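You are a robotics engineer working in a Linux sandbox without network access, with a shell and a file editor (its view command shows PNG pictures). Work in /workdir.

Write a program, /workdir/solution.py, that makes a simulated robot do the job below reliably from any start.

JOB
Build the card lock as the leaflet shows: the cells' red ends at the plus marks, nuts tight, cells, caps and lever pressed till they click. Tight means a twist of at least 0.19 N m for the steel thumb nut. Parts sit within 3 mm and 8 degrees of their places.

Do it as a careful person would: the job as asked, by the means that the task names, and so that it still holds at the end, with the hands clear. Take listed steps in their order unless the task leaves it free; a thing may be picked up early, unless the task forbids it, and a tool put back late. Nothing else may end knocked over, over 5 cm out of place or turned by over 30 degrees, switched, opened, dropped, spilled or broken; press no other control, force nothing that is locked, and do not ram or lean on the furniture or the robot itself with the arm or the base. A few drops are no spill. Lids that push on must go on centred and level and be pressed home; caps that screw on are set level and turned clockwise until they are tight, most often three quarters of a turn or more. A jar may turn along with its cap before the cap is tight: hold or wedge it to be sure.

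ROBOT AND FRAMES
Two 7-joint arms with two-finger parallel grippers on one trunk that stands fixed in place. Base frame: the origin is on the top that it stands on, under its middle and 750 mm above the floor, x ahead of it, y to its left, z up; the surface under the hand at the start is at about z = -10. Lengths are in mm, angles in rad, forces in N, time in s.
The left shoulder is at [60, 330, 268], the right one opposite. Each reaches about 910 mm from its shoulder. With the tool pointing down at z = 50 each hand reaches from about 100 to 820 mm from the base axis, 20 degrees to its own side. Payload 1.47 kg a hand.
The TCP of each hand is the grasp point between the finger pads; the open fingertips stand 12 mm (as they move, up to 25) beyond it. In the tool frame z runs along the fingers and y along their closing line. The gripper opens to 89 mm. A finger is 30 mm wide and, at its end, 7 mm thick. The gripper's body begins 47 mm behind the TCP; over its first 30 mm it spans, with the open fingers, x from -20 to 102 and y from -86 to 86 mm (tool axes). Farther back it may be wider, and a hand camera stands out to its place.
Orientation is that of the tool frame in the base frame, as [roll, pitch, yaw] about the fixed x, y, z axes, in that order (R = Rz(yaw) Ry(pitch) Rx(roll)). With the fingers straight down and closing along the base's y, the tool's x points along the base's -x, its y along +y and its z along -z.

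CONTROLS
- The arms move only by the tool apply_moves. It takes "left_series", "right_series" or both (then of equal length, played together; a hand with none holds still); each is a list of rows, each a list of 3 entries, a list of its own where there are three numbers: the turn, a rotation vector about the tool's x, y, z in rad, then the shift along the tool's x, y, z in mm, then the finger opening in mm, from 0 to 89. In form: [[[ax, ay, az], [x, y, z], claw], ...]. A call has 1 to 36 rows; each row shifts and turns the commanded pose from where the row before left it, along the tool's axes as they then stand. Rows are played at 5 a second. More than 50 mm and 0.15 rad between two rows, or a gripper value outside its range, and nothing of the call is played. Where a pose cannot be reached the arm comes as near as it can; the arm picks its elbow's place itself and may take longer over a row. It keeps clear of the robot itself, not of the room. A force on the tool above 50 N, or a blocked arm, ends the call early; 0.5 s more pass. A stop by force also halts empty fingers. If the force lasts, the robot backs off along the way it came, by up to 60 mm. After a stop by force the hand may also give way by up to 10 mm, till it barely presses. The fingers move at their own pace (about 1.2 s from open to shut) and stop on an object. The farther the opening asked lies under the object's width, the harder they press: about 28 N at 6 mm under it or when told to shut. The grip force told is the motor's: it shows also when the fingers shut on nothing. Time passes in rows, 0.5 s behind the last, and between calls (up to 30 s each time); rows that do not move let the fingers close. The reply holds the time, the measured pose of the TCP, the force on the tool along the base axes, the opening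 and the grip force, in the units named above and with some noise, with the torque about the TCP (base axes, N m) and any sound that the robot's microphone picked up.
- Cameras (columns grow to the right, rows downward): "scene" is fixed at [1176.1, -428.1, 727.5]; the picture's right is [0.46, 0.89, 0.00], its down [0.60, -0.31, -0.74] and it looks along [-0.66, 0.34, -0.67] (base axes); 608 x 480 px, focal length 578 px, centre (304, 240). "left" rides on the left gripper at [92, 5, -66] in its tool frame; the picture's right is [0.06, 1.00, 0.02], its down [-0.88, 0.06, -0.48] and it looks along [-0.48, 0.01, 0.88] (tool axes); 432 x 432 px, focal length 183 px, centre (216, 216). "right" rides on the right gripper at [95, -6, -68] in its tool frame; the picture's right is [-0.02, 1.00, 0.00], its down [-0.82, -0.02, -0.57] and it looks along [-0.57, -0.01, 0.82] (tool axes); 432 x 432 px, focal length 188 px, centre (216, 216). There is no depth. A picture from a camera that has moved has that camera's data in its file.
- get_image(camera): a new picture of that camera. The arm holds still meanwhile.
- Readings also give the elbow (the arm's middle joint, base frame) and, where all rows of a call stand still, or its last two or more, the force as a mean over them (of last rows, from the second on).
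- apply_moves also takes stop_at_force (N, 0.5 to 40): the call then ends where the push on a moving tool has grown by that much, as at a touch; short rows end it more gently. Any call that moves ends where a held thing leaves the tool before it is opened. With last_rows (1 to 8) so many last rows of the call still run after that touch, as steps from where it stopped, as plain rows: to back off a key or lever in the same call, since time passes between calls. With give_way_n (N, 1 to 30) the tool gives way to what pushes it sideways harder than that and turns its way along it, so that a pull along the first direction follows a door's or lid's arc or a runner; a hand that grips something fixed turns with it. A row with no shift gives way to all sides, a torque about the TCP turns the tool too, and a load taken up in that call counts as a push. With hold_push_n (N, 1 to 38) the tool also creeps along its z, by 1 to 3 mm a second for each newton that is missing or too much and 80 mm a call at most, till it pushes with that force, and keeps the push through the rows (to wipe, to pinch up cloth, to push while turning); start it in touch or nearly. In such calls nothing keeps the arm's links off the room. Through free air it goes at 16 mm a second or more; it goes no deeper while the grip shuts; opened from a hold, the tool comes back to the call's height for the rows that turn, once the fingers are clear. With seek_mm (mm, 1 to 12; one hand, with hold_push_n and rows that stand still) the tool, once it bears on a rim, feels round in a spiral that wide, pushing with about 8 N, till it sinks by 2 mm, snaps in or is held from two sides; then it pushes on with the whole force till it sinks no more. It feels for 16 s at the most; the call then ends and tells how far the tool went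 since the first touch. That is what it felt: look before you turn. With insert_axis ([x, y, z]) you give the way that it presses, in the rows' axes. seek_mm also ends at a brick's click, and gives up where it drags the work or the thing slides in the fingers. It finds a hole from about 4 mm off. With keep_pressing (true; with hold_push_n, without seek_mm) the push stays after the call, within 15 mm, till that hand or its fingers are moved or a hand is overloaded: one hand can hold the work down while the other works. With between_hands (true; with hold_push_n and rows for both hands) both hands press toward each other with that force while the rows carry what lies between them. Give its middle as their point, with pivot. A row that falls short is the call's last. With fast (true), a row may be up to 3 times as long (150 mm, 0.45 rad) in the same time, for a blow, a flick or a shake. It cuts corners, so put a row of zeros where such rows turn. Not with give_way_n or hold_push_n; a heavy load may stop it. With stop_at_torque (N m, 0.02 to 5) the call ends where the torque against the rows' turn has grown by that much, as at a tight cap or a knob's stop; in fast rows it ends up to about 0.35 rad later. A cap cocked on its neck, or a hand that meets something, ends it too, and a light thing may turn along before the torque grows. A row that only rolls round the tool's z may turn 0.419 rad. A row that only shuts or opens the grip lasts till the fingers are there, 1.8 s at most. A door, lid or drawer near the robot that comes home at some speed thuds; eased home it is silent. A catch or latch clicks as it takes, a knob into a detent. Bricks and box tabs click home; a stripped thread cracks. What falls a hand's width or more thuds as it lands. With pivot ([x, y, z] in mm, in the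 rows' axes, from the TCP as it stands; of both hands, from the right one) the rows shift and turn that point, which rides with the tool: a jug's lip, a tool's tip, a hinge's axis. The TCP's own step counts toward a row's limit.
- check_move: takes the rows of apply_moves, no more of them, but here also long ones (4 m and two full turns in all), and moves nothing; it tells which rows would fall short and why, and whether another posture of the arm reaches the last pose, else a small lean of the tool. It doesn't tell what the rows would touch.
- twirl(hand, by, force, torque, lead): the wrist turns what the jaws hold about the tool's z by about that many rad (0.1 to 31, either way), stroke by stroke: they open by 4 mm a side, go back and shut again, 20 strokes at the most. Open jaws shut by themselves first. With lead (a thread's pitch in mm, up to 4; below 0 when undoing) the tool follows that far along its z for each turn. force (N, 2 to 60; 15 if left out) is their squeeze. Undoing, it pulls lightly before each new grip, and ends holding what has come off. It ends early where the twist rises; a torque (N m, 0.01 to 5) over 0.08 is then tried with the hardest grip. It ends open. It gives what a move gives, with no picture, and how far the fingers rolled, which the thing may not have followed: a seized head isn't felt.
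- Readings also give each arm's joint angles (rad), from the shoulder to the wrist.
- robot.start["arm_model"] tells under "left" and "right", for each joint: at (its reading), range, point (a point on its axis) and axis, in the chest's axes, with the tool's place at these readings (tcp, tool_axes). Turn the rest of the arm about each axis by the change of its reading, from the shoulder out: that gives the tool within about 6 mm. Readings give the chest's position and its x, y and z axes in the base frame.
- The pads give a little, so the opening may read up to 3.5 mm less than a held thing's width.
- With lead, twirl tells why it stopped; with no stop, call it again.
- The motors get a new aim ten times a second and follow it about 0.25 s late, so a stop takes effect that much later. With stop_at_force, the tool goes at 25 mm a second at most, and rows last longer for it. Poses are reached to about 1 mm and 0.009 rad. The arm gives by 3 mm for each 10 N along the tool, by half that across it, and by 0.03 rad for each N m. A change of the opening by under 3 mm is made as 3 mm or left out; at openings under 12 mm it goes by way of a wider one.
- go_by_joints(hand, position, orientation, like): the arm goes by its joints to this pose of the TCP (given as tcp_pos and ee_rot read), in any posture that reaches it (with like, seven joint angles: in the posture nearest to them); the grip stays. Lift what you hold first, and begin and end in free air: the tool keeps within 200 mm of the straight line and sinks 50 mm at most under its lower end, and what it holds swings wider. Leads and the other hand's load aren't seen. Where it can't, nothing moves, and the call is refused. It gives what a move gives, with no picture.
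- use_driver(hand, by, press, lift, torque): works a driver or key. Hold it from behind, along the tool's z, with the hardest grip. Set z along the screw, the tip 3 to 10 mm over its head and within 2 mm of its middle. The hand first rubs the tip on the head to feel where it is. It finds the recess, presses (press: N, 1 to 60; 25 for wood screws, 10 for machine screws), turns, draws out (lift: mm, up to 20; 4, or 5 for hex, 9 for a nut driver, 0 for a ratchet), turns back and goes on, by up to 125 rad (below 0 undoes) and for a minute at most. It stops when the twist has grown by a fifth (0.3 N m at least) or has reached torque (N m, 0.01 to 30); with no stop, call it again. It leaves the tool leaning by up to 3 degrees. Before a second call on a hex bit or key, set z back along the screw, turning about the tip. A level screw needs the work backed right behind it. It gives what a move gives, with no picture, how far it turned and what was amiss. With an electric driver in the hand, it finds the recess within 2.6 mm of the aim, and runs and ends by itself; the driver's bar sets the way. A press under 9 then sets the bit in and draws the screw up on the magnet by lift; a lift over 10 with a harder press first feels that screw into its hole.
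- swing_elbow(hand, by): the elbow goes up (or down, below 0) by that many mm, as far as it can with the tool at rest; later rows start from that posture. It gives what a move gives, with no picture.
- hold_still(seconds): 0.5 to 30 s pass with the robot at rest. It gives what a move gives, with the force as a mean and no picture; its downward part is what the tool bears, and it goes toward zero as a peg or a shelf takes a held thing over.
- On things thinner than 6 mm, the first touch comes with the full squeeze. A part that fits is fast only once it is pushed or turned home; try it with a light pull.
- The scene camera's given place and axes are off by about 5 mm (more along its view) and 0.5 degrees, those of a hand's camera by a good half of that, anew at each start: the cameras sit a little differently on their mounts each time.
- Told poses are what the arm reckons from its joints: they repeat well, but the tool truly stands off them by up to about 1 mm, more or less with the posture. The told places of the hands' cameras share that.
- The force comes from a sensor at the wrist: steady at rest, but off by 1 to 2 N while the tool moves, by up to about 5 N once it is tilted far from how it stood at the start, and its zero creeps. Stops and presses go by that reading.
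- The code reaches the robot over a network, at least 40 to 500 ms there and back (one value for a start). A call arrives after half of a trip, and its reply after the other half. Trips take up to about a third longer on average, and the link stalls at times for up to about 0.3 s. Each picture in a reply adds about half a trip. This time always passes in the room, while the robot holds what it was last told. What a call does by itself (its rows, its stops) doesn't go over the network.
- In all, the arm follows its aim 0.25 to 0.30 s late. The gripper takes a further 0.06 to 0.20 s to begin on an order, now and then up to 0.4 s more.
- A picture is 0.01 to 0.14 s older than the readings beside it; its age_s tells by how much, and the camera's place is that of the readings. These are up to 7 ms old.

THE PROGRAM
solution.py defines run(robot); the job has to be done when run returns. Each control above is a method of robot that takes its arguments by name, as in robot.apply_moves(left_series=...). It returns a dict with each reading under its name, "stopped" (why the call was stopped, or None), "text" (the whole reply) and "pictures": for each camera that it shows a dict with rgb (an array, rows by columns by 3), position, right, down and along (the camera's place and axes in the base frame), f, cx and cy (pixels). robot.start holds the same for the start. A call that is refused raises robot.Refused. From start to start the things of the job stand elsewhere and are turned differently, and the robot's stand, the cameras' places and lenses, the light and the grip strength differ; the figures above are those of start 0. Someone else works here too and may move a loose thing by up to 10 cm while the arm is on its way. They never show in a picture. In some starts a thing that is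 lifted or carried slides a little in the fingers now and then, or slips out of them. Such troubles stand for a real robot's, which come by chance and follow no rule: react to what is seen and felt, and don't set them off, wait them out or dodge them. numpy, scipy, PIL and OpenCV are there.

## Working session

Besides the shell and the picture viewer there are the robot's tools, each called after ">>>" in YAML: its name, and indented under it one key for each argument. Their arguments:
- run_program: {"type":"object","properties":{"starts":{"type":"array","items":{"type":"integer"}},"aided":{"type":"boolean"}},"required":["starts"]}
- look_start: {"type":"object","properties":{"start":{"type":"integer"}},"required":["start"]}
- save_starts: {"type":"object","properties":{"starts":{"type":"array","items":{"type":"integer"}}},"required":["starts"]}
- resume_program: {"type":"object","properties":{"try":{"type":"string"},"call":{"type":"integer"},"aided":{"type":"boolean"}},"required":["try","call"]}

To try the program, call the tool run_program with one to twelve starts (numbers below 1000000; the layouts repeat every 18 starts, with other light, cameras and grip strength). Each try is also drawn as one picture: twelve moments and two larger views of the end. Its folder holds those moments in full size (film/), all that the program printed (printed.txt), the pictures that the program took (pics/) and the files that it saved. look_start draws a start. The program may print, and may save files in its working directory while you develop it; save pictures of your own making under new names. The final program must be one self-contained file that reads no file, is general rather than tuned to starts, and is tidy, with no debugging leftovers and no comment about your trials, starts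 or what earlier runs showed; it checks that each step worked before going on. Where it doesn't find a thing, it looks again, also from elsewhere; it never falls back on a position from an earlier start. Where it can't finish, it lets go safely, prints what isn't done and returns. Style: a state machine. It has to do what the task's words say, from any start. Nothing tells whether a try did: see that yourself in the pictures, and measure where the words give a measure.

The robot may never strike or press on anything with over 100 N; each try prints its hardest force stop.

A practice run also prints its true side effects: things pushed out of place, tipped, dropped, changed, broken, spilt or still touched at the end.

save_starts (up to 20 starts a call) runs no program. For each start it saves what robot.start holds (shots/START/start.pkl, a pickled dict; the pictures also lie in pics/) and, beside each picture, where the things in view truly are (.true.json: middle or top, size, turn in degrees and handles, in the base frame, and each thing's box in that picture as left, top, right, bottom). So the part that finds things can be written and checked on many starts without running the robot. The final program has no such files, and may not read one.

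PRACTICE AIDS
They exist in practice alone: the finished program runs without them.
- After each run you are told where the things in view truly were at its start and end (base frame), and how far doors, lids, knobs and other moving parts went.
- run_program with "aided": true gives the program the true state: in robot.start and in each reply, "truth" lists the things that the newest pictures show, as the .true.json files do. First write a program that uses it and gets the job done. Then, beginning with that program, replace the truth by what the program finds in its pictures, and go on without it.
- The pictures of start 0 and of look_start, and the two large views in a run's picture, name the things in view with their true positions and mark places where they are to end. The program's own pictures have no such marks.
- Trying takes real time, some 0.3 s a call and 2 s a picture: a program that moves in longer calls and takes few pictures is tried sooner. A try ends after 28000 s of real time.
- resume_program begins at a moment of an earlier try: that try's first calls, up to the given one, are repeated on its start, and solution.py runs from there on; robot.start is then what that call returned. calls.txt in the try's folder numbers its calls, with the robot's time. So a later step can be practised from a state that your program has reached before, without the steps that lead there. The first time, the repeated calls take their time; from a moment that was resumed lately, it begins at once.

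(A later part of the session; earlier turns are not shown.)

```bash
cd /workdir; cat src/h_job.py
```

```text
# ---------------------------------------------------------------------------
# The job
# ---------------------------------------------------------------------------

USUAL_SCALE = 0.96
SEARCH_ORDER = (("cover", "circuit", "cassette", "cap", "cell", "motor", "lens"), ("lever", "nut", "spindle"))
MOST_SETBACKS, MOST_STATES, MOST_HOPS, MOST_STROKES = 8, 100, 28, 40
MOST_SLIDE, SHALLOW = 3, 3
STROKE, TIGHT = 1.4, 0.27
PUSHES = (14, 22, 30, 38)

# What a part is taken up for: to be built in, to be perched on its seat for a better grasp, or to be set down.
SEAT, PERCH, STOPOVER = range(3)


def pattern_vote(part, view):
    """Above 0 if the face of a part that a view shows is as plain or as patterned as its pose has it."""
    face, inner, outer, contrast = PATTERNS[part.kind]
    facing = unit(view.eye - part.middle) @ part.pose[:3, 2]
    spots = place(part.pose, [(*spot, part.shape.high[2] * (facing > 0))
                              for spot in lattice(outer, 0.5) if length(spot) >= inner])
    shades = np.log(sample(view.rgb, view.project(spots)[None]).mean(2) + 20)
    return face * np.sign(facing) * (shades.std() - contrast) * ramp(abs(facing), 0.3, 0.6) * view.shows(spots).all()


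def settled(part, views):
    """The part's pose, with what its outline leaves open: a cell's roll, or which way round two faces are."""
    pose = part.pose
    if part.kind == "cell":
        side = unit(np.cross(Z, pose[:3, 0]))
        return frame(pose[:3, 0], side, np.cross(pose[:3, 0], side), pose[:3, 3])
    if part.kind in PATTERNS and sum(pattern_vote(part, view) for view in views) < 0:
        flipped = pose @ shift(2 * part.shape.middle) @ turn(HALF * X)
        return fit(part.shape, flipped, views, slack((0.5, 0.5, 1.5), 0.01, pose))
    return pose


class Hunch:
    """Where a seat may lie, off from where it was seen: shifts along x and y, and turns about z."""

    def __init__(self, span):
        dice = np.random.default_rng(0)
        self.spots = dice.normal(size=(1500, 3)) * (1.5, 1.5, 0.008)
        self.spots[0] = 0
        self.metric = np.array([1, 1, span])
        self.weights = 1 / (1 + (length(self.spots[:, :2]) / 0.8) ** 2)
        self.fits = np.array([self.near(spot) for spot in self.spots])

    def near(self, spot):
        return np.exp(-(length((self.spots - spot) * self.metric) / 0.7) ** 4)

    def best_after_miss(self, spot):
        self.weights *= 1 - 0.85 * self.near(spot)
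        return self.spots[np.argmax(self.fits @ self.weights)]


class Job:
    """A state machine: each state is a method that returns the next one."""

    def __init__(self, robot):
        self.rig = Rig(robot)
        self.views = [arm.view(robot.start) for arm in self.rig.arms]
        self.bench = self.pilot = self.part = self.grasp = self.twist = None
        self.suspects = []
        self.errand = SEAT
        self.calibrated = self.tight = False
        self.tally = collections.defaultdict(collections.Counter)

    def run(self, state=None):
        state = state or self.find_chassis
        while self.steps and self.tally[self.step]["states"] < MOST_STATES and self.setbacks <= MOST_SETBACKS:
            self.tally[self.step]["states"] += 1
            enter(self, state)
            try:
                state = state()
            except (Setback, self.rig.robot.Refused) as setback:
                print(f"Setback: {setback}.")
                self.tally[self.step]["setbacks"] += 1
                state = self.recover
        self.withdraw()

    # ----- What the states share

    @property
    def steps(self):
        return [step for step in LEAFLET if not (self.bench and step in self.bench.built)]

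    @property
    def step(self):
        return self.steps[0]

    @property
    def setbacks(self):
        return self.tally[self.step]["setbacks"]

    @property
    def arm(self):
        return self.grasp.arm

    @property
    def fast(self):
        return {None: True, "click": self.rig.clicks > 0, "thread": self.tight}[self.step.fastening]

    def seats(self):
        return [self.bench.seat(self.step) @ twin for twin in twins(self.step.kind)]

    @property
    def seat_middle(self):
        return place(self.bench.seat(self.step), self.bench.shapes[self.step.kind].middle)

    def at_seat(self, part):
        off = (part.pose - self.bench.seat(self.step))[:3, 3]
        return part.kind == self.step.kind and length(off[:2]) < 10 and abs(off[2]) < self.step.rim + 3

    @property
    def goal(self):
        """The seat, turned as the grasp was chosen for."""
        return self.bench.seat(self.step) @ self.twist

    def follow_lock(self, views):
        if not self.bench.track(views):
            raise Setback("the lock is not where it was")

    # ----- Finding the things

    def set_up(self, pose, scale):
        columns = [arm.chain.shoulder[:2] for arm in self.rig.arms] + [(0, 0)]
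        self.bench = Bench(pose, scale, columns)
        self.pilot = Pilot(self.rig, self.bench)

    def overview(self, height):
        """Views that show each spot of the board, and of the table about it, twice from near by."""
        bench, views = self.bench, []
        middle = place(bench.pose, -70 * Y)
        spots = place(bench.pose, [(x, y, 15) for n, x in enumerate(range(-385, 386, 110))
                                   for y in range(-290, 151, 110)[::SIGNS[(n + self.setbacks) % 2]]])
        for arm in sorted(self.rig.arms, key=lambda arm: arm.parked):
            nearer = length(spots - arm.chain.shoulder) <= length(spots - self.rig.other(arm).chain.shoulder)
            for spot in spots[nearer & (spots[:, 0] > NEAREST_X + 40)]:
                if sum(length(view.eye - spot) < 1.45 * height for view in nearest_views(views, spot, (), 2)) < 2:
                    tries = (self.pilot.watch([arm], spot + inward * unit(middle - spot), Z, height, 0.35)
                             for inward in (40, 100, 160))
                    views += itertools.islice(filter(None, tries), 1)
        return views

    def find_chassis(self):
        if self.setbacks:
            tries = (self.pilot.watch([arm], np.array([x, share * arm.chain.shoulder[1], 0]), Z, 400 - 20 * self.setbacks)
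                     for arm in self.rig.arms for x, share in ((300, 0.2), (300, 0.8), (450, 0.8), (450, 0.2)))
            self.views = list(filter(None, tries)) or self.views
        plan = Plan(self.views, (450, 0), 450, Relief(2.0), [])
        pose = next(plan.sightings(Shape(SOLIDS["chassis"], USUAL_SCALE), RESTS["chassis"][0]), None)
        if pose is None:
            raise Setback("no chassis is seen")
        self.set_up(pose, USUAL_SCALE)
        return self.measure_chassis

    def measure_chassis(self):
        """Looks at the chassis in many postures, which also tells how the cameras and joints stand off."""
        shape, pose, views = self.bench.lock.shape, self.bench.pose, []
        middle = place(pose, PLATE_TOP * Z)
        for arm in self.rig.arms:
            heading = np.arctan2(*(middle - arm.chain.shoulder)[1::-1])
            for yaw, slant, lean in ((-0.5, 0.35, 0), (-1.8, 0, 0.4), (-3.1, 0.6, -0.3), (-4.5, 0.3, 0), (-5.7, 0, 0.4)):
                eye = middle + 200 * bearing(heading + yaw + np.pi, slant)
                attitude = turn((heading + yaw) * Z) @ DOWNWARD @ turn(lean * Y)
                if self.pilot.travel(arm, shift(eye) @ attitude @ shift(-arm.camera.mount[:3, 3])):
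                    views.append(arm.look())
        for doubt in (slack((5, 5, 6), (1e-4, 1e-4, 0.03)), slack(2, (1e-4, 1e-4, 0.01))):
            pose = anneal(shape, pose, views[::2], doubt)
        if len(views) < 4:
            raise Setback("the hands do not get over the chassis")
        self.set_up(*calibrate(pose, USUAL_SCALE, views))
        shape, scale = self.bench.lock.shape, self.bench.scale
        pose = max((self.bench.pose @ turn(yaw * Z) for yaw in fan(2)), key=lambda pose: rate(shape, pose, views).edges)
        log("chassis", pose[:3, 3], scale, len(views), rate(shape, pose, views), rate(shape, pose @ turn(HALF * Z), views))
        if rate(shape, pose, views).edges < LIKELY:
            raise Setback("the chassis is not where it seemed to be")
        self.set_up(pose, scale)
        self.views = views + self.overview(190)
        self.set_up(*calibrate(pose, scale, self.views))
        self.bench.read_plus_marks(views)
        log("chassis", self.bench.pose[:3, 3], self.bench.scale, rate(self.bench.lock.shape, self.bench.pose, views), *[arm.camera.offsets * 1000 for arm in self.rig.arms])
        self.calibrated = True
        return self.take_stock

    def survey(self):
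        bench = self.bench
        self.views = self.overview((160, 190, 140)[self.setbacks % 3])
        if not (bench.track(nearest_views(self.views, bench.lock.middle, (), 5)) or bench.refind(self.views)):
            raise Setback("the lock is not seen")
        bench.drop_strays(nearest_views(self.views, bench.lock.middle, (), 5))
        return self.take_stock

    def take_stock(self):
        """Finds the loose parts in the views, first where they were before. What is doubtful is kept as a suspect."""
        bench = self.bench
        before, bench.parts, self.part = bench.parts, [], None
        self.suspects = list(before)
        for kinds in SEARCH_ORDER:
            plan = bench.plan(self.views)
            for kind in kinds:
                hints = [part.pose for part in before if part.kind == kind]
                self.enlist(bench.refined(kind, self.views, hints), CERTAIN)
                if self.missing(kind):
                    most = 4 + self.missing(kind) + 2 * self.setbacks * (kind == self.step.kind)
                    self.enlist(bench.search(kind, plan, most, hints), LIKELY)
        if self.setbacks:
            self.suspects += bench.search(self.step.kind, bench.plan(self.views, on_top=True), 6)
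            self.suspects.append(bench.caught(self.step, nearest_views(self.views, self.seat_middle, (), 4)))
        return self.locate

    def missing(self, kind):
        return sum(step.kind == kind for step in self.steps) - sum(part.kind == kind for part in self.bench.parts)

    def enlist(self, parts, least):
        for part in parts:
            if self.missing(part.kind) and part.rating.merit > least and self.bench.vacant(part.shape, part.pose):
                self.bench.parts.append(part)
                note(self, "found", part)
            else:
                self.suspects.append(part)

    def guesses(self, least):
        """What may be the next part, the likeliest first."""
        guesses = self.bench.parts + [part for part in self.suspects if (
            part.rating.fit > LIKELY if self.at_seat(part)
            else part.rating.merit > least and self.bench.vacant(part.shape, part.pose))]
        return sorted((part for part in guesses if part.kind == self.step.kind), reverse=True,
                      key=lambda part: (part is self.part, self.at_seat(part), part.rating.merit))

    def locate(self):
        """Takes a close look at what is most likely the next part, and a second one unless it shows plainly."""
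        bench, kind, guesses = self.bench, self.step.kind, self.guesses(FAINT)
        if not guesses:
            raise Setback(f"no {kind} is seen")
        guess = guesses[0]
        bench.lose(guess)
        views = self.pilot.circle(self.pilot.nearest_arms(guess.middle), guess.middle, 120 + 0.7 * guess.shape.radius,
                                  bench.screens())
        self.suspects = [part for part in self.suspects if part.kind != kind or length(part.middle - guess.middle) > 20]
        for part, sureness in self.findings(guess, views):
            note(self, f"close {round(100 * sureness)}", part)
            moved = length(part.middle - guess.middle)
            if sureness > CERTAIN:
                confirmed = moved < 30 and (guess is self.part or part.rating.merit > PLAIN)
                bench.find(part)
                self.part, part.pose = part, settled(part, views)
                return self.judge if confirmed else self.locate
            if moved > 40 and sureness > LIKELY:
                self.suspects.append(part)
        if self.guesses(max(FAINT, LIKELY - 0.03 * self.setbacks)):
            return self.locate
        raise Setback(f"the {kind} is not where it was seen")

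    def findings(self, guess, views):
        """What close views show in the seat, near a guess, farther off and on other things, and how sure each is."""
        bench, lenience = self.bench, 0.03 + 0.02 * min(self.setbacks, 2)
        if bench.gap_to_lock(guess) < 25:
            self.follow_lock(views)
        if self.at_seat(guess):
            part = bench.caught(self.step, views)
            yield part, part.rating.fit + 0.04
        for reach, on_top in ((20, False), (130, False), (80, True)):
            plan = bench.plan(views, guess.middle, guess.shape.radius + reach, on_top)
            for part in bench.search(guess.kind, plan, 3, [guess.pose])[:1]:
                unusual = on_top or bench.gap_to_lock(part) < 15
                yield part, part.rating.merit + lenience + 0.08 * bench.in_holder(part) - 0.03 * unusual

    def judge(self):
        """Goes on by how the part lies to its seat."""
        part, step = self.part, self.step
        off = inverse(max(self.seats(), key=lambda seat: seat[:3, 0] @ part.pose[:3, 0])) @ part.pose
        askew = leaning(off) if TWINS[step.kind] > 4 else length(rotvec(off))
        if length(off[:3, 3]) < 25: log("SEAT", part.kind, off[:3, 3], askew * 57.3, part.rating, self.fast)
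        if self.fast and max(length(off[:3, 3]) / 2.7, askew / 0.13) < (2 if step.fastening else 1):
            self.bench.build_in(part, step)
            self.rig.clicks, self.tight = 0, False
            return self.locate
        if not (self.fast or step.topples) and length(off[:2, 3]) < 3 and off[2, 3] < step.rim - 1 and askew < 0.2:
            return self.fasten
        return self.choose_grasp

    # ----- Taking a part up

    def lying(self, tips):
        """Poses in which the part, tipped in any of some ways, touches the board on a free spot."""
        part, relief = self.part, self.bench.relief(but=self.part)
        spots, room = self.bench.free_spots(part)
        stretch = np.max([np.abs(length((spots - arm.chain.shoulder)[:, :2]) - 460) for arm in self.rig.arms], axis=0)
        spot = spots[np.argmax(np.minimum(room, part.shape.radius + 40) - 0.15 * stretch)]
        poses = (shift(spot) @ turn(yaw * Z) @ turn(tip) @ shift(-part.shape.middle) for tip in tips for yaw in fan(12))
        poses = (shift((spot[2] - place(pose, part.shape.hull)[:, 2].min()) * Z) @ pose for pose in poses)
        return [pose for pose in poses if relief.headroom(place(pose, part.shape.hull), 3) > -1]

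    def stopovers(self, planner, seats):
        """Sets of poses on a free spot that bring the part nearer to being built in, the best first."""
        part = self.part
        if self.step.topples:
< truncated lines 301-312 >
...ing([rotvec(part.pose)])

    def errands(self, planner):
        """What the part may be taken up for, each with its target, the best first."""
        step = self.step
        seats = planner.target(self.seats(), step.short, 0.05 if step.topples else MOST_TILT)
        yield SEAT, seats
        if step.topples:
            for yaws in ((0, 1, -1), (2, -2, 3, -3), range(12)):
                seats = planner.target([self.bench.seat(step) @ turn(yaw * WHOLE / 12 * Z) for yaw in yaws], step.snug)
                yield PERCH, seats
        yield from ((STOPOVER, planner.target(poses, 2)) for poses in self.stopovers(planner, seats) if poses)

    def choose_grasp(self):
        part = self.part
        planner = GraspPlanner(self.pilot, part, self.setbacks)
        source = planner.source(part.pose)
        for errand, target in self.errands(planner):
            for grasp in itertools.islice(planner.grasps(source, target, exact=errand != STOPOVER), 12):
                tool = grasp.start @ grasp.tool
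                log("grasp", errand, grasp.arm.side, f"{grasp.cost:.2f} tilt {tilt(tool):.2f}/{tilt(grasp.goal @ grasp.tool):.2f}", place(grasp.tool, fingertip(grasp.width) * Z), round(grasp.width), round(grasp.opening - grasp.width), round(grasp.release - grasp.width))
                if (self.pilot.travel(grasp.arm, tool @ shift(-40 * Z)) and grasp.arm.reaches(tool)
                        and grasp.arm.has_room_at(grasp.goal @ grasp.tool)):
                    self.grasp, self.errand, part.pose = grasp, errand, grasp.start
                    self.twist = turn(rotvec(inverse(self.bench.seat(self.step)) @ grasp.goal))
                    return self.pick
        raise Setback(f"there is no grasp on the {part.kind}")

    def pick(self):
        arm, part, grasp = self.arm, self.part, self.grasp
        screens = self.bench.screens(but=part)
        view = arm.look()
        part.pose = fit(part.shape, part.pose, [view], slack((0.4, 0.4, 0.15), 0.003), screens=screens)
        log("pregrasp", (part.pose - grasp.start)[:3, 3], rate(part.shape, part.pose, [view], screens))
        if rate(part.shape, part.pose, [view], screens).edges < LIKELY:
            return self.locate
        arm.grip(grasp.opening)
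        left = arm.feel((part.pose @ grasp.tool - arm.aim)[:3, 3], 5, step=3)
        if left > 3:
            raise Setback(f"the fingers met something on their way to the {part.kind}")
        arm.grip(0)
        log("left", left, "width", arm.width - grasp.width, arm.reading("grip_force"), arm.reading("ft_force"))
        if not -4.5 < arm.width - grasp.width < 3:
            raise Setback(f"the fingers missed the {part.kind}")
        miss = inverse(arm.pose) @ part.pose @ grasp.tool
        grasp.tool = grasp.tool @ inverse(shift(miss[:3, 3] * (1, 0, 1)) @ turn(rotvec(miss) * Y))
        arm.load, arm.hold = part, inverse(grasp.tool)
        self.rig.clicks, self.tight = 0, False
        if self.step.topples and self.errand == SEAT and self.at_seat(part) and arm.reaches(self.goal @ grasp.tool):
            return self.straighten
        if arm.feel(20 * Z, 12, step=5) > 5:
            arm.load = None
            raise Setback(f"the {part.kind} does not come up")
        self.check_hold()
        return self.set_down if self.errand == STOPOVER else self.carry

    def holds(self):
        """Whether the part is still between the fingers. If not, it is to be sought below the hand."""
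        arm = self.arm
        if arm.load:
            arm.load.pose = arm.pose @ arm.hold
            if arm.width < self.grasp.width - 5:
                fall = self.bench.relief(but=arm.load).headroom(place(arm.load.pose, arm.load.shape.hull), 0)
                arm.load.pose = shift(-fall * Z) @ arm.load.pose
                arm.load = None
        return bool(arm.load)

    def check_hold(self):
        """Looks how the part sits in the hand, where it may have slid, and gives the view."""
        arm, part = self.arm, self.part
        if not self.holds():
            raise Setback(f"the {part.kind} has left the hand")
        view = arm.look()
        kept = fit(part.shape, view.tool @ inverse(self.grasp.tool), [view], slack(0.4, 0.01, view.tool))
        sag = 0.12 if self.step.topples else 0.015
        slide = slack(0.25, (0.01, sag, 0.01), view.tool) + slack((0, 0, 3), 0)
        slid = fit(part.shape, anneal(part.shape, shift(-2 * Z) @ kept, [view], slide), [view], slide / 9)
        merits = [rate(part.shape, pose, [view]).edges for pose in (kept, slid)]
        pixels = [view.project(place(pose, part.shape.edges)) for pose in (kept, slid)]
        part.pose = kept
        if merits[1] > merits[0] + 0.12 and length(pixels[1] - pixels[0]).mean() > 1.5:
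            part.pose, self.grasp.tool = slid, inverse(slid) @ view.tool
        held(self, view, kept, slid, merits)
        arm.hold = inverse(view.tool) @ part.pose
        return view

    # ----- Bringing it to its place

    def body_at(self, goal):
        """Points on the load and the fingers when the load has a pose."""
        fingers = place(inverse(self.arm.hold), hand_points(round(self.arm.width))[0])
        return place(goal, np.vstack([self.part.shape.hull, fingers]))

    def hover(self, goal):
        height = 15 - self.bench.skyline(but=self.part).headroom(self.body_at(goal), BERTH)
        if not self.pilot.travel(self.arm, shift(height * Z) @ goal @ inverse(self.arm.hold)):
            raise Setback(f"there is no way for the {self.part.kind}")

    def let_go(self):
        arm = self.arm
        self.part.pose = arm.pose @ arm.hold
        arm.grip(self.grasp.release)
        arm.load = None
        arm.follow(shift(1.5 * Z) @ arm.aim, shift(1.5 * Z) @ arm.aim @ shift(-35 * Z), step=9)

    def set_down(self):
        arm, goal = self.arm, self.grasp.goal
        self.hover(goal)
        self.check_hold()
        arm.feel((goal @ inverse(arm.hold) - arm.aim)[:3, 3] - 2 * Z, 3, step=2)
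        self.let_go()
        return self.locate

    def carry(self):
        """Brings the load over its seat. The cover would hide the lock there, so it first stops beside it."""
        if self.part.kind == "cover":
            self.hover(self.goal @ shift(-100 * Y))
            self.follow_lock([self.check_hold()])
        goal = self.goal
        self.hover(goal)
        self.follow_lock([self.check_hold()])
        return self.insert if length((self.goal - goal)[:3, 3]) < 5 else self.carry

    def land(self, spot, level):
        """Lowers the load from a level above its seat, but off by a spot; tells how it then stands off the seat."""
        arm, goal = self.arm, self.goal
        home = shift(*spot[:2], 0) @ swing(goal, spot[2] * Z) @ inverse(arm.hold)
        start = shift(level * Z) @ home
        arm.follow(raised(arm.aim, start[2, 3]), start, step=6)
        arm.feel(-(level + 7) * Z, 3, lean=True)
        if not self.holds():
            raise Setback(f"the {self.part.kind} has left the hand")
        off = (self.part.pose - goal)[:3, 3]
        log("land", spot * (1, 1, 57.3), "->", off, rotvec(self.part.pose @ inverse(goal)) * 57.3, arm.reading("ft_force"))
        return np.r_[off[:2], rotvec(self.part.pose @ inverse(goal))[2]], off[2]

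    def insert(self):
        """Feels for the seat. A load that has slid down in the fingers meets the rim higher up than is known."""
        arm, step = self.arm, self.step
        level = 3 - self.bench.relief(but=self.part).headroom(self.body_at(self.goal), 3)
        arm.follow(shift((level + 2) * Z) @ self.goal @ inverse(arm.hold), step=10)
        self.follow_lock([self.check_hold()])
        rim, depth, held_as = step.rim * self.bench.scale, step.rim - step.snug, self.grasp.tool
        if depth < SHALLOW:
            rim = self.land(-6 * self.bench.lock.pose[:3, 0], level)[1]
        hunch, aim, bias, misses = Hunch(self.part.shape.high[0]), ORIGIN, ORIGIN, {}
        for hop in range(MOST_HOPS):
            spot, height = self.land(aim - bias, level)
            if height < rim - 0.45 * depth:
                return self.push_home if step.topples and self.errand == SEAT else self.release
            if hop % 6 == 1 and self.check_hold() and self.grasp.tool is not held_as:
                return self.insert
            if depth < SHALLOW:
                rim += min(height - rim, 0.5) / 3
            else:
                rim = np.clip(height - 0.25 * depth, rim, step.rim + MOST_SLIDE)
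            misses[height], level, bias = spot, max(height, rim) + 3, bias + 0.4 * (spot - aim)
            aim = misses.pop(min(misses)) if min(misses) < rim - 0.45 * depth else hunch.best_after_miss(spot)
        raise Setback(f"the {step.kind} does not go into its seat")

    def straighten(self):
        """Sets a part right that is perched on its seat, without taking it off."""
        self.arm.follow(shift(5 * Z) @ self.goal @ inverse(self.arm.hold), step=2)
        self.follow_lock([self.check_hold()])
        return self.push_home if self.land(ORIGIN, 5)[1] < self.step.rim / 2 else self.carry

    def release(self):
        self.let_go()
        return self.locate if self.errand == PERCH else self.fasten

    # ----- Making it fast

    def fasten(self):
        return self.inspect if self.fast else {"click": self.press, "thread": self.tighten}[self.step.fastening]

    def stand_over(self, homes, height):
        """Brings the hand to above the first of some poses that it can, and gives that pose."""
        for home in sorted(homes, key=lambda home: rows_needed(self.arm.aim, home)):
            if self.pilot.travel(self.arm, shift(height * Z) @ home):
                return home
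        raise Setback(f"the hand does not get over the {self.step.kind}")

    def push_till_click(self):
        for push in PUSHES:
            if not self.fast:
                self.arm.play(self.arm.still(10), hold_push_n=push)
                log("push", push, (self.arm.pose - self.arm.aim)[:3, 3], rotvec(self.arm.pose @ inverse(self.arm.aim)) * 57.3, self.arm.reading("ft_force"), heard(self))
        if self.fast:
            self.part.pose = self.goal

    def push_home(self):
        """Pushes the load home while the fingers still keep it straight."""
        arm = self.arm
        self.push_till_click()
        arm.grip(self.grasp.release)
        arm.load = None
        arm.back_off(40)
        return self.fasten

    def press(self):
        """Presses the part home with the shut fingers."""
        arm, step = self.arm, self.step
        top = self.bench.seat(step) @ shift((self.part.shape.high[2] + fingertip(0)) * Z)
        home = self.stand_over([top @ turn(yaw * Z) @ DOWNWARD for yaw in fan(4)], step.rim + 12)
        arm.grip(0)
        arm.feel((home - arm.aim)[:3, 3] - 4 * Z, 3, step=2)
        log("touch", (arm.pose - home)[:3, 3], arm.reading("ft_force"))
        self.push_till_click()
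        arm.back_off()
        return self.inspect

    def tighten(self):
        arm, width = self.arm, 2 * self.part.shape.high[0]
        hub = self.bench.seat(self.step) @ shift((5.5 + fingertip(width)) * Z)
        homes = [hub @ turn(yaw * Z) @ DOWNWARD @ turn(-STROKE / 2 * Z) for yaw in fan(2)]
        home = self.stand_over([home for home in homes if self.pilot.may_roll(arm, home, STROKE)], 26)
        arm.grip(width + 8)
        if arm.feel((home - arm.aim)[:3, 3], 4, step=2.5) > 3:
            raise Setback("the fingers do not get round the nut")
        for _ in range(MOST_STROKES):
            stopped = self.rig.call("twirl", hand=arm.side, by=STROKE, torque=TIGHT, lead=1.0)["stopped"]
            log("twirl", (arm.pose - home)[:3, 3], rotvec(inverse(home) @ arm.pose), arm.width - width, heard(self) if stopped else "")
            arm.aim, arm.opening = arm.pose, width + 8
            if stopped:
                self.tight = "torque asked for" in stopped
                break
            arm.roll_to(home)
        arm.back_off()
        self.part.pose = self.goal if self.fast else self.part.pose
        return self.inspect

    def inspect(self):
        """Looks at the part where the hand has left it, and at those built in before."""
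        bench, part = self.bench, self.part
        views = self.pilot.circle([self.arm], part.middle, 120 + 0.7 * part.shape.radius, count=2)
        left = inverse(bench.lock.pose) @ part.pose
        self.follow_lock(views)
        screens = bench.screens(but=part)
        part.pose = fit(part.shape, bench.lock.pose @ left, views, slack(1.5, 1.5 / part.shape.radius), screens=screens)
        part.rating = rate(part.shape, part.pose, views, screens)
        note(self, "seat0", part)
        caught = bench.caught(self.step, views, but=part)
        if caught.rating.fit > part.rating.fit + 0.06:
            part.pose, part.rating = caught.pose, caught.rating
            note(self, "seat1", part)
        if part.rating.fit < LIKELY + 0.03:
            return self.locate
        part.pose = settled(part, () if self.fast else views)
        state = self.judge()
        if part not in bench.parts:
            bench.drop_strays(views)
        return state

    # ----- When something has gone wrong, and the end

    def recover(self):
        """Frees the hands, so that the bench can be looked over anew."""
        if self.grasp and self.holds():
            return self.put_aside
        for arm in (arm for arm in self.rig.arms if not arm.parked):
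            arm.grip(max(arm.opening, arm.width + 6))
            arm.back_off()
        if not self.calibrated:
            return self.find_chassis
        if self.part in self.bench.parts:
            self.bench.shun(self.part)
            return self.locate if self.setbacks % 2 else self.survey
        return self.survey

    def put_aside(self):
        arm, grasp, relief = self.arm, self.grasp, self.bench.relief(but=self.part)
        poses = [*self.lying([tip for tip, _ in RESTS[self.part.kind][:2]]), grasp.start]
        for pose in sorted(poses, key=lambda pose: clearance(relief, pose @ inverse(arm.hold), grasp.release) < -2):
            tool = pose @ inverse(arm.hold)
            if tilt(tool) < MOST_TILT and self.pilot.travel(arm, shift(45 * Z) @ tool):
                grasp.goal = pose
                self.set_down()
                return self.survey
        raise Setback(f"there is no place for the {self.part.kind}")

    def withdraw(self):
        """Lowers what is still held onto what lies below it, takes the hands aside and tells how things stand."""
        for arm in sorted(self.rig.arms, key=lambda arm: arm.parked) if self.pilot else ():
            with contextlib.suppress(Setback, self.rig.robot.Refused):
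                if arm.load:
                    arm.feel(-arm.aim[2, 3] * Z, 3, step=4)
                    self.let_go()
                self.pilot.park(arm)
        print(f"Not done: {', '.join(step.kind for step in self.steps)}." if self.steps else "The lock is built.")


def run(robot):
    Job(robot).run()
```

```bash
cd /workdir; cat src/f_bench.py; sed -n 295,316p src/h_job.py
```

```text
# ---------------------------------------------------------------------------
# What lies where
# ---------------------------------------------------------------------------

NEAREST_X, BERTH, TALL, BULKY, UNSEEN_HEIGHT = 70, 20, 150, 45, 25
FAINT, LIKELY, CERTAIN, PLAIN = 0.13, 0.23, 0.35, 0.42


class Relief:
    """A map of how high things stand, with a cell for each square millimetre."""
    CORNER, SIZE = np.array([-100, -750]), np.array([1200, 1500])

    def __init__(self, floor, parts=()):
        self.heights = np.full(self.SIZE, floor, np.float32)
        self.widened = {}
        for part in parts:
            window, heights = footprint(part.shape, part.pose.tobytes())
            self.heights[window] = np.maximum(self.heights[window], heights)

    @classmethod
    def cells(cls, points):
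        return np.clip(np.round(points[..., :2]).astype(int) - cls.CORNER, 0, cls.SIZE - 1)

    def under(self, points, margin=0):
        """The greatest height within a margin of each point. Tall things, which cannot be passed over, get less."""
        if margin not in self.widened:
            narrow = cv2.getStructuringElement(cv2.MORPH_ELLIPSE, (2 * min(margin, 4) + 1,) * 2)
            self.widened[margin] = cv2.dilate(self.heights, narrow)
            if margin > 4:
                low = np.where(self.heights < TALL, self.heights, self.heights.min())
                self.widened[margin] = np.maximum(self.widened[margin], cv2.dilate(low, np.ones((2 * margin + 1,) * 2)))
        cells = self.cells(points)
        return self.widened[margin][cells[..., 0], cells[..., 1]]

    def headroom(self, points, margin):
        return (points[:, 2] - self.under(points, margin)).min()


@functools.lru_cache
def footprint(shape, pose_bytes):
    """The window of a relief that a thing covers, and its heights there."""
    pose = np.frombuffer(pose_bytes).reshape(4, 4)
    extent = place(pose, corners(shape.low, shape.high))
    low, high = (Relief.cells(end) for end in (extent.min(0), extent.max(0)))
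    window = np.s_[low[0]:high[0] + 1, low[1]:high[1] + 1]
    inward, top, depth = inverse(pose), extent[:, 2].max() + 1, np.ptp(extent[:, 2]) + 2
    heights = []
    for line in np.mgrid[window].transpose(1, 2, 0) + Relief.CORNER:
        starts = np.c_[line, np.full(len(line), top)]
        shares = shape.meets(place(inward, starts), place(inward, starts - depth * Z))
        heights.append(np.where(shares < 1, top - depth * shares, -np.inf))
    return window, np.float32(heights)


def nearest_views(views, point, screens, most):
    showing = [view for view in views if view.shows(point[None], screens)[0]]
    return sorted(showing, key=lambda view: length(view.eye - point))[:most]


def fine_fan(shape, period):
    return fan(int(period * min(shape.radius, 50) / 4) + 1, period)


class Plan:
    """What the views show at each height over a square of ground, as seen from above."""
    STOREY = 5.0

    def __init__(self, views, middle, reach, ground, screens, cell=1.5):
        self.views, self.ground, self.cell = views, ground, cell
        line = np.arange(-reach, reach, cell)
        cells = np.dstack(np.meshgrid(middle[0] + line, middle[1] + line))
        heights = ground.under(cells)
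        self.points = np.dstack([cells, blurred(heights, 8 / cell)]).astype(np.float32)
        self.on_board = heights > ground.heights.min()
        rise, run = np.gradient(self.points[..., 2], cell)
        self.border = doubled(np.dstack([-rise, run])) * ramp(np.hypot(rise, run), 0.05, 0.2)[..., None]
        self.masks = [view.mask(screens) for view in views]
        self.storeys, self.layers = {}, {}

    def storey(self, number):
        """The colours, the grain and the upright edges at one height, mostly from the nearest views."""
        if number not in self.storeys:
            points = self.points + np.float32(number * self.STOREY * Z)
            sums = np.zeros(points.shape[:2] + (7,), np.float32)
            for view, mask in zip(self.views, self.masks):
                rays = np.float32(view.eye) - points
                weights = (200 * rays[..., 2] / np.einsum("ijk,ijk->ij", rays, rays)) ** 3
                x, y, wide, high = cv2.boundingRect((weights > 0.012).astype(np.uint8))
                if wide:
                    window = np.s_[y:y + high, x:x + wide]
                    pixels = view.project(points[window])
                    image = sample(blurred(view.rgb, 0.6), pixels) / view.camera.tint
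                    lines, border = grain(image), self.border[window]
                    lines -= np.maximum((lines * border).sum(2, keepdims=True), 0) * border
                    upright = (lines * doubled(rays[window][..., :2])).sum(2)
                    found = np.dstack([image, lines, upright, np.ones_like(upright)])
                    sums[window] += (weights[window] * sample(mask, pixels, cv2.INTER_NEAREST))[..., None] * found
            sums[points[..., 0] < NEAREST_X] = 0
            sums /= sums[..., 6:] + np.float32([1e-6] * 3 + [0.02] * 4)
            self.storeys[number] = sums.astype(np.float16)
        return self.storeys[number]

    def layer(self, name, height, stride):
        """One measure at one height. Steel tells nothing off the board, where the table is as grey."""
        key = name, round(height / self.STOREY), stride
        if key not in self.layers:
            storey = self.storey(key[1])
            if name in ("cos", "sin", "upright"):
                layer = np.float32(storey[..., 3 + ("cos", "sin", "upright").index(name)])
            else:
                layer = likeness(np.float32(storey[..., :3]), name) * storey[..., 6]
                layer *= np.maximum(self.on_board, {"steel": 0, "polished": 0.4}.get(name, 1))
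            self.layers[key] = blurred(layer, 0.4 * stride + 0.2)[::stride, ::stride].copy()
        return self.layers[key]

    def merits(self, shape, attitude, stride):
        """A map of the merit of a thing that lies on the ground in some attitude."""
        above = place(inverse(attitude), 1e4 * Z)
        points, tangents = shape.outline(above, 200)
        terms = []
        for point, run, weight in zip(place(attitude, points), tangents @ attitude[:3, :3].T, balanced(tangents)):
            if abs(run[2]) > 0.8:
                terms.append(("upright", point, weight))
            else:
                terms += zip(("cos", "sin"), (point, point), weight * doubled(run[None, :2])[0])
        shows = ~shape.hides(shape.skin, above)
        for n, paint in enumerate(shape.paints):
            patch = thinned(shape.skin[shows & (shape.patches == n)], 24)
            terms += [(paint, point, 0.3 / len(shape.paints) / len(patch)) for point in place(attitude, patch)]
        size, rim = len(self.points[::stride]), int(shape.radius / self.cell / stride) + 2
        total = np.zeros((size + 2 * rim,) * 2, np.float32)
        for name, point, weight in terms:
            x, y = rim - np.round(point[:2] / self.cell / stride).astype(int)
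            total[y:y + size, x:x + size] += np.float32(weight) * self.layer(name, point[2], stride)
        return total[rim:-rim, rim:-rim]

    def sightings(self, shape, rest):
        """Rough poses of a thing in one of its rests that differ from each other, the likeliest first."""
        tip, period = rest
        stride = round((4.5 if shape.radius > BULKY else 3 if period else 1.5) / self.cell)
        peaks = []
        for yaw in fan(int(period * np.clip(shape.radius / 5, 2.5, 16)) + 1, period):
            attitude = turn(yaw * Z) @ turn(tip) @ shift(-shape.middle)
            attitude[2, 3] -= place(attitude, shape.edges)[:, 2].min()
            merits = self.merits(shape, attitude, stride)
            rows, columns = np.nonzero((merits == cv2.dilate(merits, np.ones((9, 9)))) & (merits > 0.03))
            for n in np.argsort(merits[rows, columns])[-12:]:
                peaks.append((merits[rows[n], columns[n]], self.points[stride * rows[n], stride * columns[n]], attitude))
        taken = []
        for _, spot, attitude in sorted(peaks, key=lambda peak: -peak[0]):
            if all(length(spot - other) > shape.radius or (period > 4 and np.vdot(attitude[:3, :3], lie[:3, :3]) < 1)
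                   for other, lie in taken):
                taken.append((spot, attitude))
                yield shift(spot) @ attitude


@dataclass(eq=False)
class Part:
    kind: str
    shape: Shape
    pose: np.ndarray
    rating: Rating = None

    @property
    def middle(self):
        return place(self.pose, self.shape.middle)


class Bench:
    """The board, the lock as far as it is built, and the loose parts found so far."""

    def __init__(self, pose, scale, columns):
        self.pose, self.scale = pose, scale
        self.shapes = {kind: Shape(solids, scale) for kind, solids in SOLIDS.items()}
        self.lock = Part("chassis", self.shapes["chassis"], pose)
        self.parts, self.built, self.turned_beds, self.shunned = [], {}, [], []
        self.holders = {kind: pose @ shift(np.multiply(spot, scale)) @ CROSSWISE for kind, spot in HOLDERS.items()}
        table = pose[2, 3] + TABLE_TOP * scale
        board, *self.fixtures = [Part("board", Shape([solid], scale), pose) for solid in SOLIDS["board"]]
        self.ground = Relief(table, [board])
        for x, y in columns:
            foot = box(2 * Z, (156, 156, 4), "black") if y else rod(ORIGIN, Z, 50, 58, "steel")
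            self.fixtures += [Part("column", Shape([solid]), shift(x, y, table))
                              for solid in (foot, rod(ORIGIN, Z, 600, 52, "steel"))]
        foot = pose @ shift(0, 152 * scale, TABLE_TOP)
        self.fixtures += [Part("leaflet", Shape([box((0, 170, -2), (600, 340, 4), "steel")]), foot @ turn(0.94 * X)),
                          Part("leaflet", Shape([box((0, 140, 137), (600, 130, 274), "steel")]), foot)]

    def things(self, but=None):
        return [part for part in (*self.fixtures, self.lock, *self.parts) if part is not but]

    def screens(self, but=None):
        """The shapes and poses of all that is bulky enough to hide something."""
        return [(part.shape, part.pose) for part in self.things(but) if part.kind != "board" or part.shape.high[2] > 5]

    def relief(self, but=None):
        return Relief(self.ground.heights, self.things(but))

    def skyline(self, but=None, floor=UNSEEN_HEIGHT):
        """The relief for a passing hand: it is filled up to a floor above the board, and has the shunned places."""
        return Relief(np.maximum(self.ground.heights, self.pose[2, 3] + floor), self.things(but) + self.shunned)

    def shun(self, part):
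        """Till a part is found again, passing hands keep clear of all places to which it could have swung."""
        top = place(part.pose, part.shape.hull)[:, 2].max() + 5
        self.shunned.append(Part("room", Shape([rod(ORIGIN, -Z, 50, 2 * part.shape.radius, "steel")]), shift(*part.middle[:2], top)))

    def lose(self, part):
        self.parts = [other for other in self.parts if other is not part]
        self.shun(part)

    def find(self, part):
        self.parts = [other for other in self.parts if length(other.middle - part.middle) > 8] + [part]
        self.shunned = []

    def gap_to_lock(self, part):
        return self.lock.shape.gap(place(inverse(self.lock.pose), [part.middle]))[0]

    def in_holder(self, part):
        return part.kind in self.holders and length((part.pose - self.holders[part.kind])[:3, 3]) < 6

    def vacant(self, shape, pose):
        """Whether a thing at this pose would be clear of the ground and of all that is known. Bulky ones are hollow."""
        points = place(pose, thinned(shape.hull, 200))
        for other, where in self.screens():
            if length(place(where, other.middle) - place(pose, shape.middle)) < other.radius + shape.radius:
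                gaps = other.gap(place(inverse(where), points))
                engulfs = np.mean(shape.gap(place(inverse(pose) @ where, thinned(other.hull, 200))) < -0.3) > 0.15
                if np.mean(gaps < -1.5) > 0.1 or np.mean(gaps < 1) > 0.55 or engulfs and shape.radius < BULKY:
                    return False
        return np.mean(points[:, 2] < self.ground.under(points) - 3) < 0.15

    def bedded(self, shape, pose, ground):
        """A level pose, laid on the ground and tilted as the thing would lie across the board's edge."""
        points = place(pose, thinned(shape.hull, 200))
        middle, heights = points.mean(0), ground.under(points)
        if ground is self.ground:
            if not 0.1 < np.mean(heights > self.pose[2, 3] - 5) < 0.65:
                return shift((np.median(heights) - points[:, 2].min()) * Z) @ pose
            slope = np.linalg.lstsq(points[:, :2] - middle[:2], heights - heights.mean(), rcond=None)[0]
            pose = swing(pose, arc(Z, unit(np.r_[-slope, 1])), middle)
        return shift(-ground.headroom(place(pose, shape.hull), 0) * Z) @ pose

    @staticmethod
    def leeway(shape, pose, relief):
        """How far a rough pose may be off: on even ground a thing lies flat."""
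        under = thinned(place(pose, shape.hull), 300)[:, None, :2] + lattice(4, 4)
        tilt = min(0.25, 7 / shape.radius)
        if np.ptp(relief.under(under)) < 1:
            return slack((1.5, 1.5, 0.4), (0.012, 0.012, tilt / 2))
        return slack(2.5, (tilt, tilt, tilt / 2))

    def plan(self, views, middle=None, reach=480, on_top=False):
        """A plan of the ground about the lock, or one in which the lock and the parts count as ground."""
        middle = place(self.pose, -70 * Y) if middle is None else middle
        ground = Relief(self.ground.heights, [self.lock, *self.parts]) if on_top else self.ground
        things = self.fixtures if on_top else self.things()
        return Plan(views, middle, reach, ground, [(part.shape, part.pose) for part in things if part.kind != "board"])

    def search(self, kind, plan, most, hints=()):
        """The places where a plan's views show something like a thing, the likeliest first."""
        shape, rough = self.shapes[kind], list(hints)
        if kind in self.holders:
            rough.append(self.holders[kind])
        for rest in RESTS[kind]:
            poses = (self.bedded(shape, pose, plan.ground) for pose in plan.sightings(shape, rest))
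            rough += itertools.islice((pose for pose in poses if self.vacant(shape, pose)), most)
        plan.layers.clear()
        found, spots = self.refined(kind, plan.views, rough), []
        for part in list(found):
            if len(spots) < most / 2 and all(length(part.middle - spot) > 25 for spot in spots):
                spots.append(part.middle)
                best = part if kind == "nut" else found[0]
                fallen = leaning(best.pose) > length(RESTS[kind][0][0]) + 0.4
                if part.rating.merit > FAINT and (best.rating.merit < PLAIN or fallen):
                    found += self.refined(kind, plan.views, self.rummage(kind, plan, part.middle))
        return sorted(found, key=lambda part: -part.rating.merit)

    def rummage(self, kind, plan, spot):
        """The best rough poses of a thing near a spot, from trying all its rests, turns and places in the pictures."""
        shape, screens, tries = self.shapes[kind], self.screens(), []
        uneven = np.ptp(plan.ground.under(spot[:2] + lattice(shape.radius, 3))) > 3
        dice, slides = np.random.default_rng(0), lattice(30, 1.4 if uneven else 2.5)
        for tip, period in RESTS[kind]:
            for yaw in fine_fan(shape, period):
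                attitude = turn(yaw * Z) @ turn(tip) @ shift(-shape.middle)
                tips = dice.normal(size=(len(slides), 3)) * (1, 1, 0) * uneven * min(0.25, 12 / shape.radius)
                arms = place(attitude, thinned(shape.hull, 100)) @ Rotation.from_rotvec(-tips).as_matrix()
                heights = (plan.ground.under(spot[:2] + slides[:, None] + arms[..., :2]) - arms[..., 2]).max(1)
                level = np.median(heights[length(slides) < 10])
                tries.append((shift(*spot[:2], level) @ attitude, np.c_[slides, heights - level, tips]))
        poses = ranked(shape, tries, nearest_views(plan.views, spot + 6 * Z, screens, 3), screens)
        return itertools.islice((pose for pose in poses if self.vacant(shape, pose)), 6)

    def refined(self, kind, views, poses):
        """The things that are fitted from rough poses, the likeliest first."""
        shape, screens, relief, found = self.shapes[kind], self.screens(), self.relief(), []
        for pose in poses:
            near = nearest_views(views, place(pose, shape.middle) + 6 * Z, screens, 4)
            found.append(Part(kind, shape, *refine(shape, pose, near, self.leeway(shape, pose, relief), screens)))
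        return sorted((part for part in found if self.vacant(shape, part.pose)), key=lambda part: -part.rating.merit)

    def caught(self, step, views, but=None):
        """A step's part as the views show it best in or on its seat, where it may be askew."""
        shape, seat, screens = self.shapes[step.kind], self.seat(step), self.screens(but)
        dice, tries, tip = np.random.default_rng(0), [], min(0.17, 10 / shape.radius)
        for yaw in fine_fan(shape, WHOLE / TWINS[step.kind]):
            pose, tips = seat @ turn(yaw * Z), dice.normal(size=(500, 3)) * (tip, tip, 0.02)
            shifts = np.c_[dice.normal(size=(500, 2)), step.rim * dice.random(500) ** 2]
            tries.append((pose, np.c_[shifts + np.cross(tips, pose[:3, :3] @ shape.middle + 10 * Z), tips]))
        found = [Part(step.kind, shape, *refine(shape, pose, views, slack(2, 3 / shape.radius), screens))
                 for pose in (seat, *ranked(shape, tries, views, screens)[:5])]
        return max(found, key=lambda part: (part.pose[2, 3] > seat[2, 3] - 2.5, part.rating.fit * min(1, 2 * part.rating.share)))

    def track(self, views, guess=None):
        """Follows the lock, which lies loose on the board; tells whether the views agree with where it then is."""
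        lock, screens = self.lock, self.screens(but=self.lock)
        pose = lock.pose if guess is None else guess
        if rate(lock.shape, pose, views, screens).share < 0.08:
            return guess is None
        tries = []
        for spread in (0, 3, 8, 8):
            doubt = slack((spread + 1, spread + 1, 0.01), (1e-5, 1e-5, 0.005 * (spread + 1)))
            pose = anneal(lock.shape, pose, views, doubt, screens) if spread else pose
            pose = fit(lock.shape, pose, views, doubt, screens=screens)
            tries.append((rate(lock.shape, pose, views, screens).edges - 0.1 / len(views) * bool(spread), pose))
            log("track", spread, (inverse(lock.pose) @ pose)[:2, 3], rotvec(inverse(lock.pose) @ pose)[2] * 57.3, tries[-1][0])
            if tries[-1][0] > CERTAIN:
                break
        edges, pose = max(tries, key=lambda each: each[0])
        if edges > LIKELY:
            lock.pose = pose
        return edges > LIKELY

    def refind(self, views):
        """Looks for the lock farther off; tells whether the views show it."""
        lock = self.lock
        plan = Plan(views, lock.middle, 320, self.ground, self.screens(but=lock))
        guesses = (pose for pose in plan.sightings(lock.shape, RESTS["chassis"][0]) if pose[:3, 0] @ lock.pose[:3, 0] > 0)
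        return any(self.track(views, shift((lock.pose - guess)[2, 3] * Z) @ guess) for guess in itertools.islice(guesses, 2))

    def read_plus_marks(self, views):
        """Notes the beds whose plus mark lies toward the chassis' -x."""
        for step in LEAFLET[:len(BEDS)]:
            marks = [(step.seat[0] + sign * along, step.seat[1], BED_TOP) for sign in SIGNS for along in (7, 9, 11)]
            marks = place(self.pose, np.multiply(marks, self.scale))
            reds = sum(sample(view.layer("red"), view.project(marks)[None])[0] * view.shows(marks).all() for view in views)
            log("plus", reds)
            if reds[:3].sum() > reds[3:].sum():
                self.turned_beds.append(step)

    def seat(self, step):
        """The pose of a step's part once it is built in. A seat in a host stands as far off as the host does."""
        spot = np.multiply(step.seat, self.scale)
        for host, pose in self.built.items():
            if host.kind == step.host:
                unturned = swing(pose, -rotvec(pose)[2] * pose[:3, 2])
                spot[:2] = place(unturned, spot - np.multiply(host.seat, self.scale) + 15 * Z)[:2]
        return self.lock.pose @ shift(spot) @ turn(HALF * (step in self.turned_beds) * Z)

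    def build_in(self, part, step):
        """From now on the part counts as a piece of the lock."""
        self.built[step] = inverse(self.lock.pose) @ part.pose
        self.parts.remove(part)
        self.reshape()

    def drop_strays(self, views):
        """Parts that the views do not show in their seats count as loose again."""
        pieces = {step: (self.shapes[step.kind], self.lock.pose @ pose) for step, pose in self.built.items()}
        for step, piece in pieces.items():
            others = [other for other in pieces.values() if other is not piece]
            rating = rate(*piece, views, [(self.shapes["chassis"], self.lock.pose), *others])
            if not step.fastening and rating.share > 0.3: log("piece", step.kind, rating)
            if not step.fastening and rating.share > 0.4 and rating.edges < FAINT:
                self.parts.append(Part(step.kind, *piece, rating))
                del self.built[step]
                self.reshape()

    def reshape(self):
        solids = SOLIDS["chassis"]
        for step, pose in self.built.items():
            shape, nominal = self.shapes[step.kind], shift((1 / self.scale - 1) * pose[:3, 3]) @ pose
            solids = [solid for solid in solids if shape.gap(place(inverse(pose), solid.edges * self.scale)).max() > 1]
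            solids += [solid.moved(nominal) for solid in SOLIDS[step.kind]]
        self.lock.shape = Shape(solids, self.scale)

    def free_spots(self, part):
        """Points on the board, each with the room that is free about it."""
        free = np.abs(self.relief(but=part).heights - self.pose[2, 3]) < 1
        room = Relief(cv2.distanceTransform(free.astype(np.uint8), cv2.DIST_L2, 3))
        grid = lattice(380, 15)
        spots = place(self.pose, np.c_[grid, np.zeros(len(grid))])
        return spots, room.under(spots)


        return [pose for pose in poses if relief.headroom(place(pose, part.shape.hull), 3) > -1]

    def stopovers(self, planner, seats):
        """Sets of poses on a free spot that bring the part nearer to being built in, the best first."""
        part = self.part
        if self.step.topples:
            poses = self.lying((QUARTER * Y, -QUARTER * Y))
            costs = [next((grasp.cost for grasp in planner.grasps(planner.source(pose), seats)), np.inf) for pose in poses]
            log(poses[0][:3, 3] if poses else 0, np.array(costs))
            for more in (0.5, 1.2, 9):
                yield [pose for pose, cost in zip(poses, costs) if cost < min(costs) + more]
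        else:
            yield self.lying([ORIGIN])
            for tip in (0.4, 0.8, 1.15, QUARTER, 1.75):
                if tip < leaning(part.pose) - 0.3:
                    poses = self.lying([tip * sign * axis for sign in SIGNS for axis in (X, Y)])
                    yield [shift(3 * Z) @ pose for pose in poses]
        yield self.lying([rotvec(part.pose)])

    def errands(self, planner):
        """What the part may be taken up for, each with its target, the best first."""
        step = self.step
```

```bash
cd /workdir; cat v/t.py; cat dev/ld.py; cat show.sh; ls runs
```

```text
exec(open('/workdir/dev/ld.py').read())
ims=[]
def oddities(plan,relief):
    G=[np.float32(plan.storey(n)[...,3:5]) for n in range(4)]; busy=sum(blurred(length(g),5)-length(blurred(g,5)) for g in G)/4
    free=relief.under(plan.points,12)<plan.ground.heights.max()+1
    rows,cols=np.nonzero((busy==cv2.dilate(busy,np.ones((21,21))))&free&(busy>.02))
    o=np.argsort(-busy[rows,cols]); return plan.points[rows[o],cols[o]],busy[rows[o],cols[o]],busy*(.3+.7*free)
for run in ('034_start49','031_start31','026_start13','034_start47','032_start40','031_start30','031_start33'):
  job,view,st,d=load(run,None,'end'); S=d['states']
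  for n,s in enumerate(S):
    if s['name']!='take_stock': continue
    job,view,st,_=load(run,s['call'],'take_stock'); b=job.bench
    V=[view(i) for i in range(S[n-1]['nview'],s['nview'])]
    job2,_,_,_=load(run,s['call'],'locate'); b.parts=[p for p in job2.bench.parts if p.kind!='nut']
    P=np.array(min((t['centre'] for v in V for t in v.truth if 'nut' in t['name']),key=lambda c:c[2])); plan=b.plan(V)
    pts,val,im=oddities(plan,b.relief()); D=length((pts-P)[:,:2])
    print(run,s['call'],[(k,round(D[k])) for k in range(len(D)) if D[k]<25],val[:6],flush=True)
    if len(ims)<2: ims.append(cv2.resize(np.uint8(np.clip(im*700,0,255)),(400,400)))
sheet(ims,2)
exec(open('/workdir/solution.py').read())
import sys
print=_print
out=_print
class R: pass
def load(run,call=None,name=None):
    d=pickle.load(open(f'/workdir/runs/{run}/log.pkl','rb'))
    st=[s for s in d['states'] if (call is None or s['call']==call) and (name is None or s['name']==name)][-1]
    r=R(); r.start=d['start']
    for c in r.start['pictures'].values(): c['rgb']=np.full((432,432,3),128,np.uint8)
    job=Job(r); job.set_up(st['pose'],st['scale']); job.part=thaw(job.bench,st)
    for a,x in zip(job.rig.arms,st['arms']): a.camera.fix,a.camera.offsets,a.camera.casts,a.parked,a.command,a.opening=x
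    def view(i):
        p=d['views'][i]; a=min(job.rig.arms,key=lambda a:np.abs(a.camera.mount-p['mount']).sum())
        v=View(dict(p,rgb=cv2.imdecode(p['png'],1)),a.camera,p['opening'],p['joints']); v.truth=p['truth']; v.i=i; return v
    return job,view,st,d
_l=open('/workdir/dev/lib.py').read(); exec(_l[_l.index('def draw'):_l.index('def truths')])
def crop(v,P,n=90,size=300):
    c=v.project(P); return (255*np.clip(cv2.resize(cv2.getRectSubPix(v.rgb,(n,n),tuple(map(float,c))),(size,size),interpolation=cv2.INTER_CUBIC)[...,::-1]/255.,0,1)**.6).astype(np.uint8)
#!/bin/bash
# show.sh RUN FROM_REGEX TO_REGEX [GREP]
f=runs/$1/log.txt; [ -f $f ] || f=runs/$1/printed.txt
awk "/$2/{f=1} /$3/{if(f)exit} f" $f | grep -E "${4:-.}" | sed -E 's/stopped in row [0-9]+ \((left|right) hand\)/stop/; s/the (left|right) tool went since the first touch//; s/; the commanded pose.*//; s/it sank and bears again, or is held from two sides/SANK/' | tr -s ' ' | sed 's/\[ /[/g; s/ \]/]/g' | cut -c1-250
002_start9
004_start9
005_start9
006_start2
007_start2
008_start13
008_start2
009_start2
010_start0
010_start1
010_start11
010_start13
010_start15
010_start17
010_start3
010_start4
010_start5
010_start6
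010_start7
010_start8
011_start7
012_start17
013_start17
014_start17
014_start6
014_start7
014_start8
015_start6
015_start7
017_start0
017_start13
017_start17
017_start6
017_start8
017_start9
018_start6
019_start9
020_start13
021_start13
022_start17
022_start6
022_start8
022_start9
023_start8
024_start0
024_start1
024_start11
024_start13
024_start2
024_start3
024_start4
024_start5
025_start0
025_start10
025_start12
025_start13
025_start2
025_start4
025_start7
025_start8
026_start0
026_start13
026_start14
026_start15
026_start16
026_start19
026_start24
026_start3
027_start19
028_start18
028_start20
028_start21
028_start22
028_start23
028_start25
028_start26
028_start27
029_start27
030_start27
031_start28
031_start29
031_start30
031_start31
031_start32
031_start33
031_start34
031_start35
032_start36
032_start37
032_start38
032_start39
032_start40
032_start41
032_start42
032_start43
033_start39
034_start44
034_start45
034_start46
034_start47
034_start48
034_start49
034_start50
034_start51
035_start49
036_start49
```

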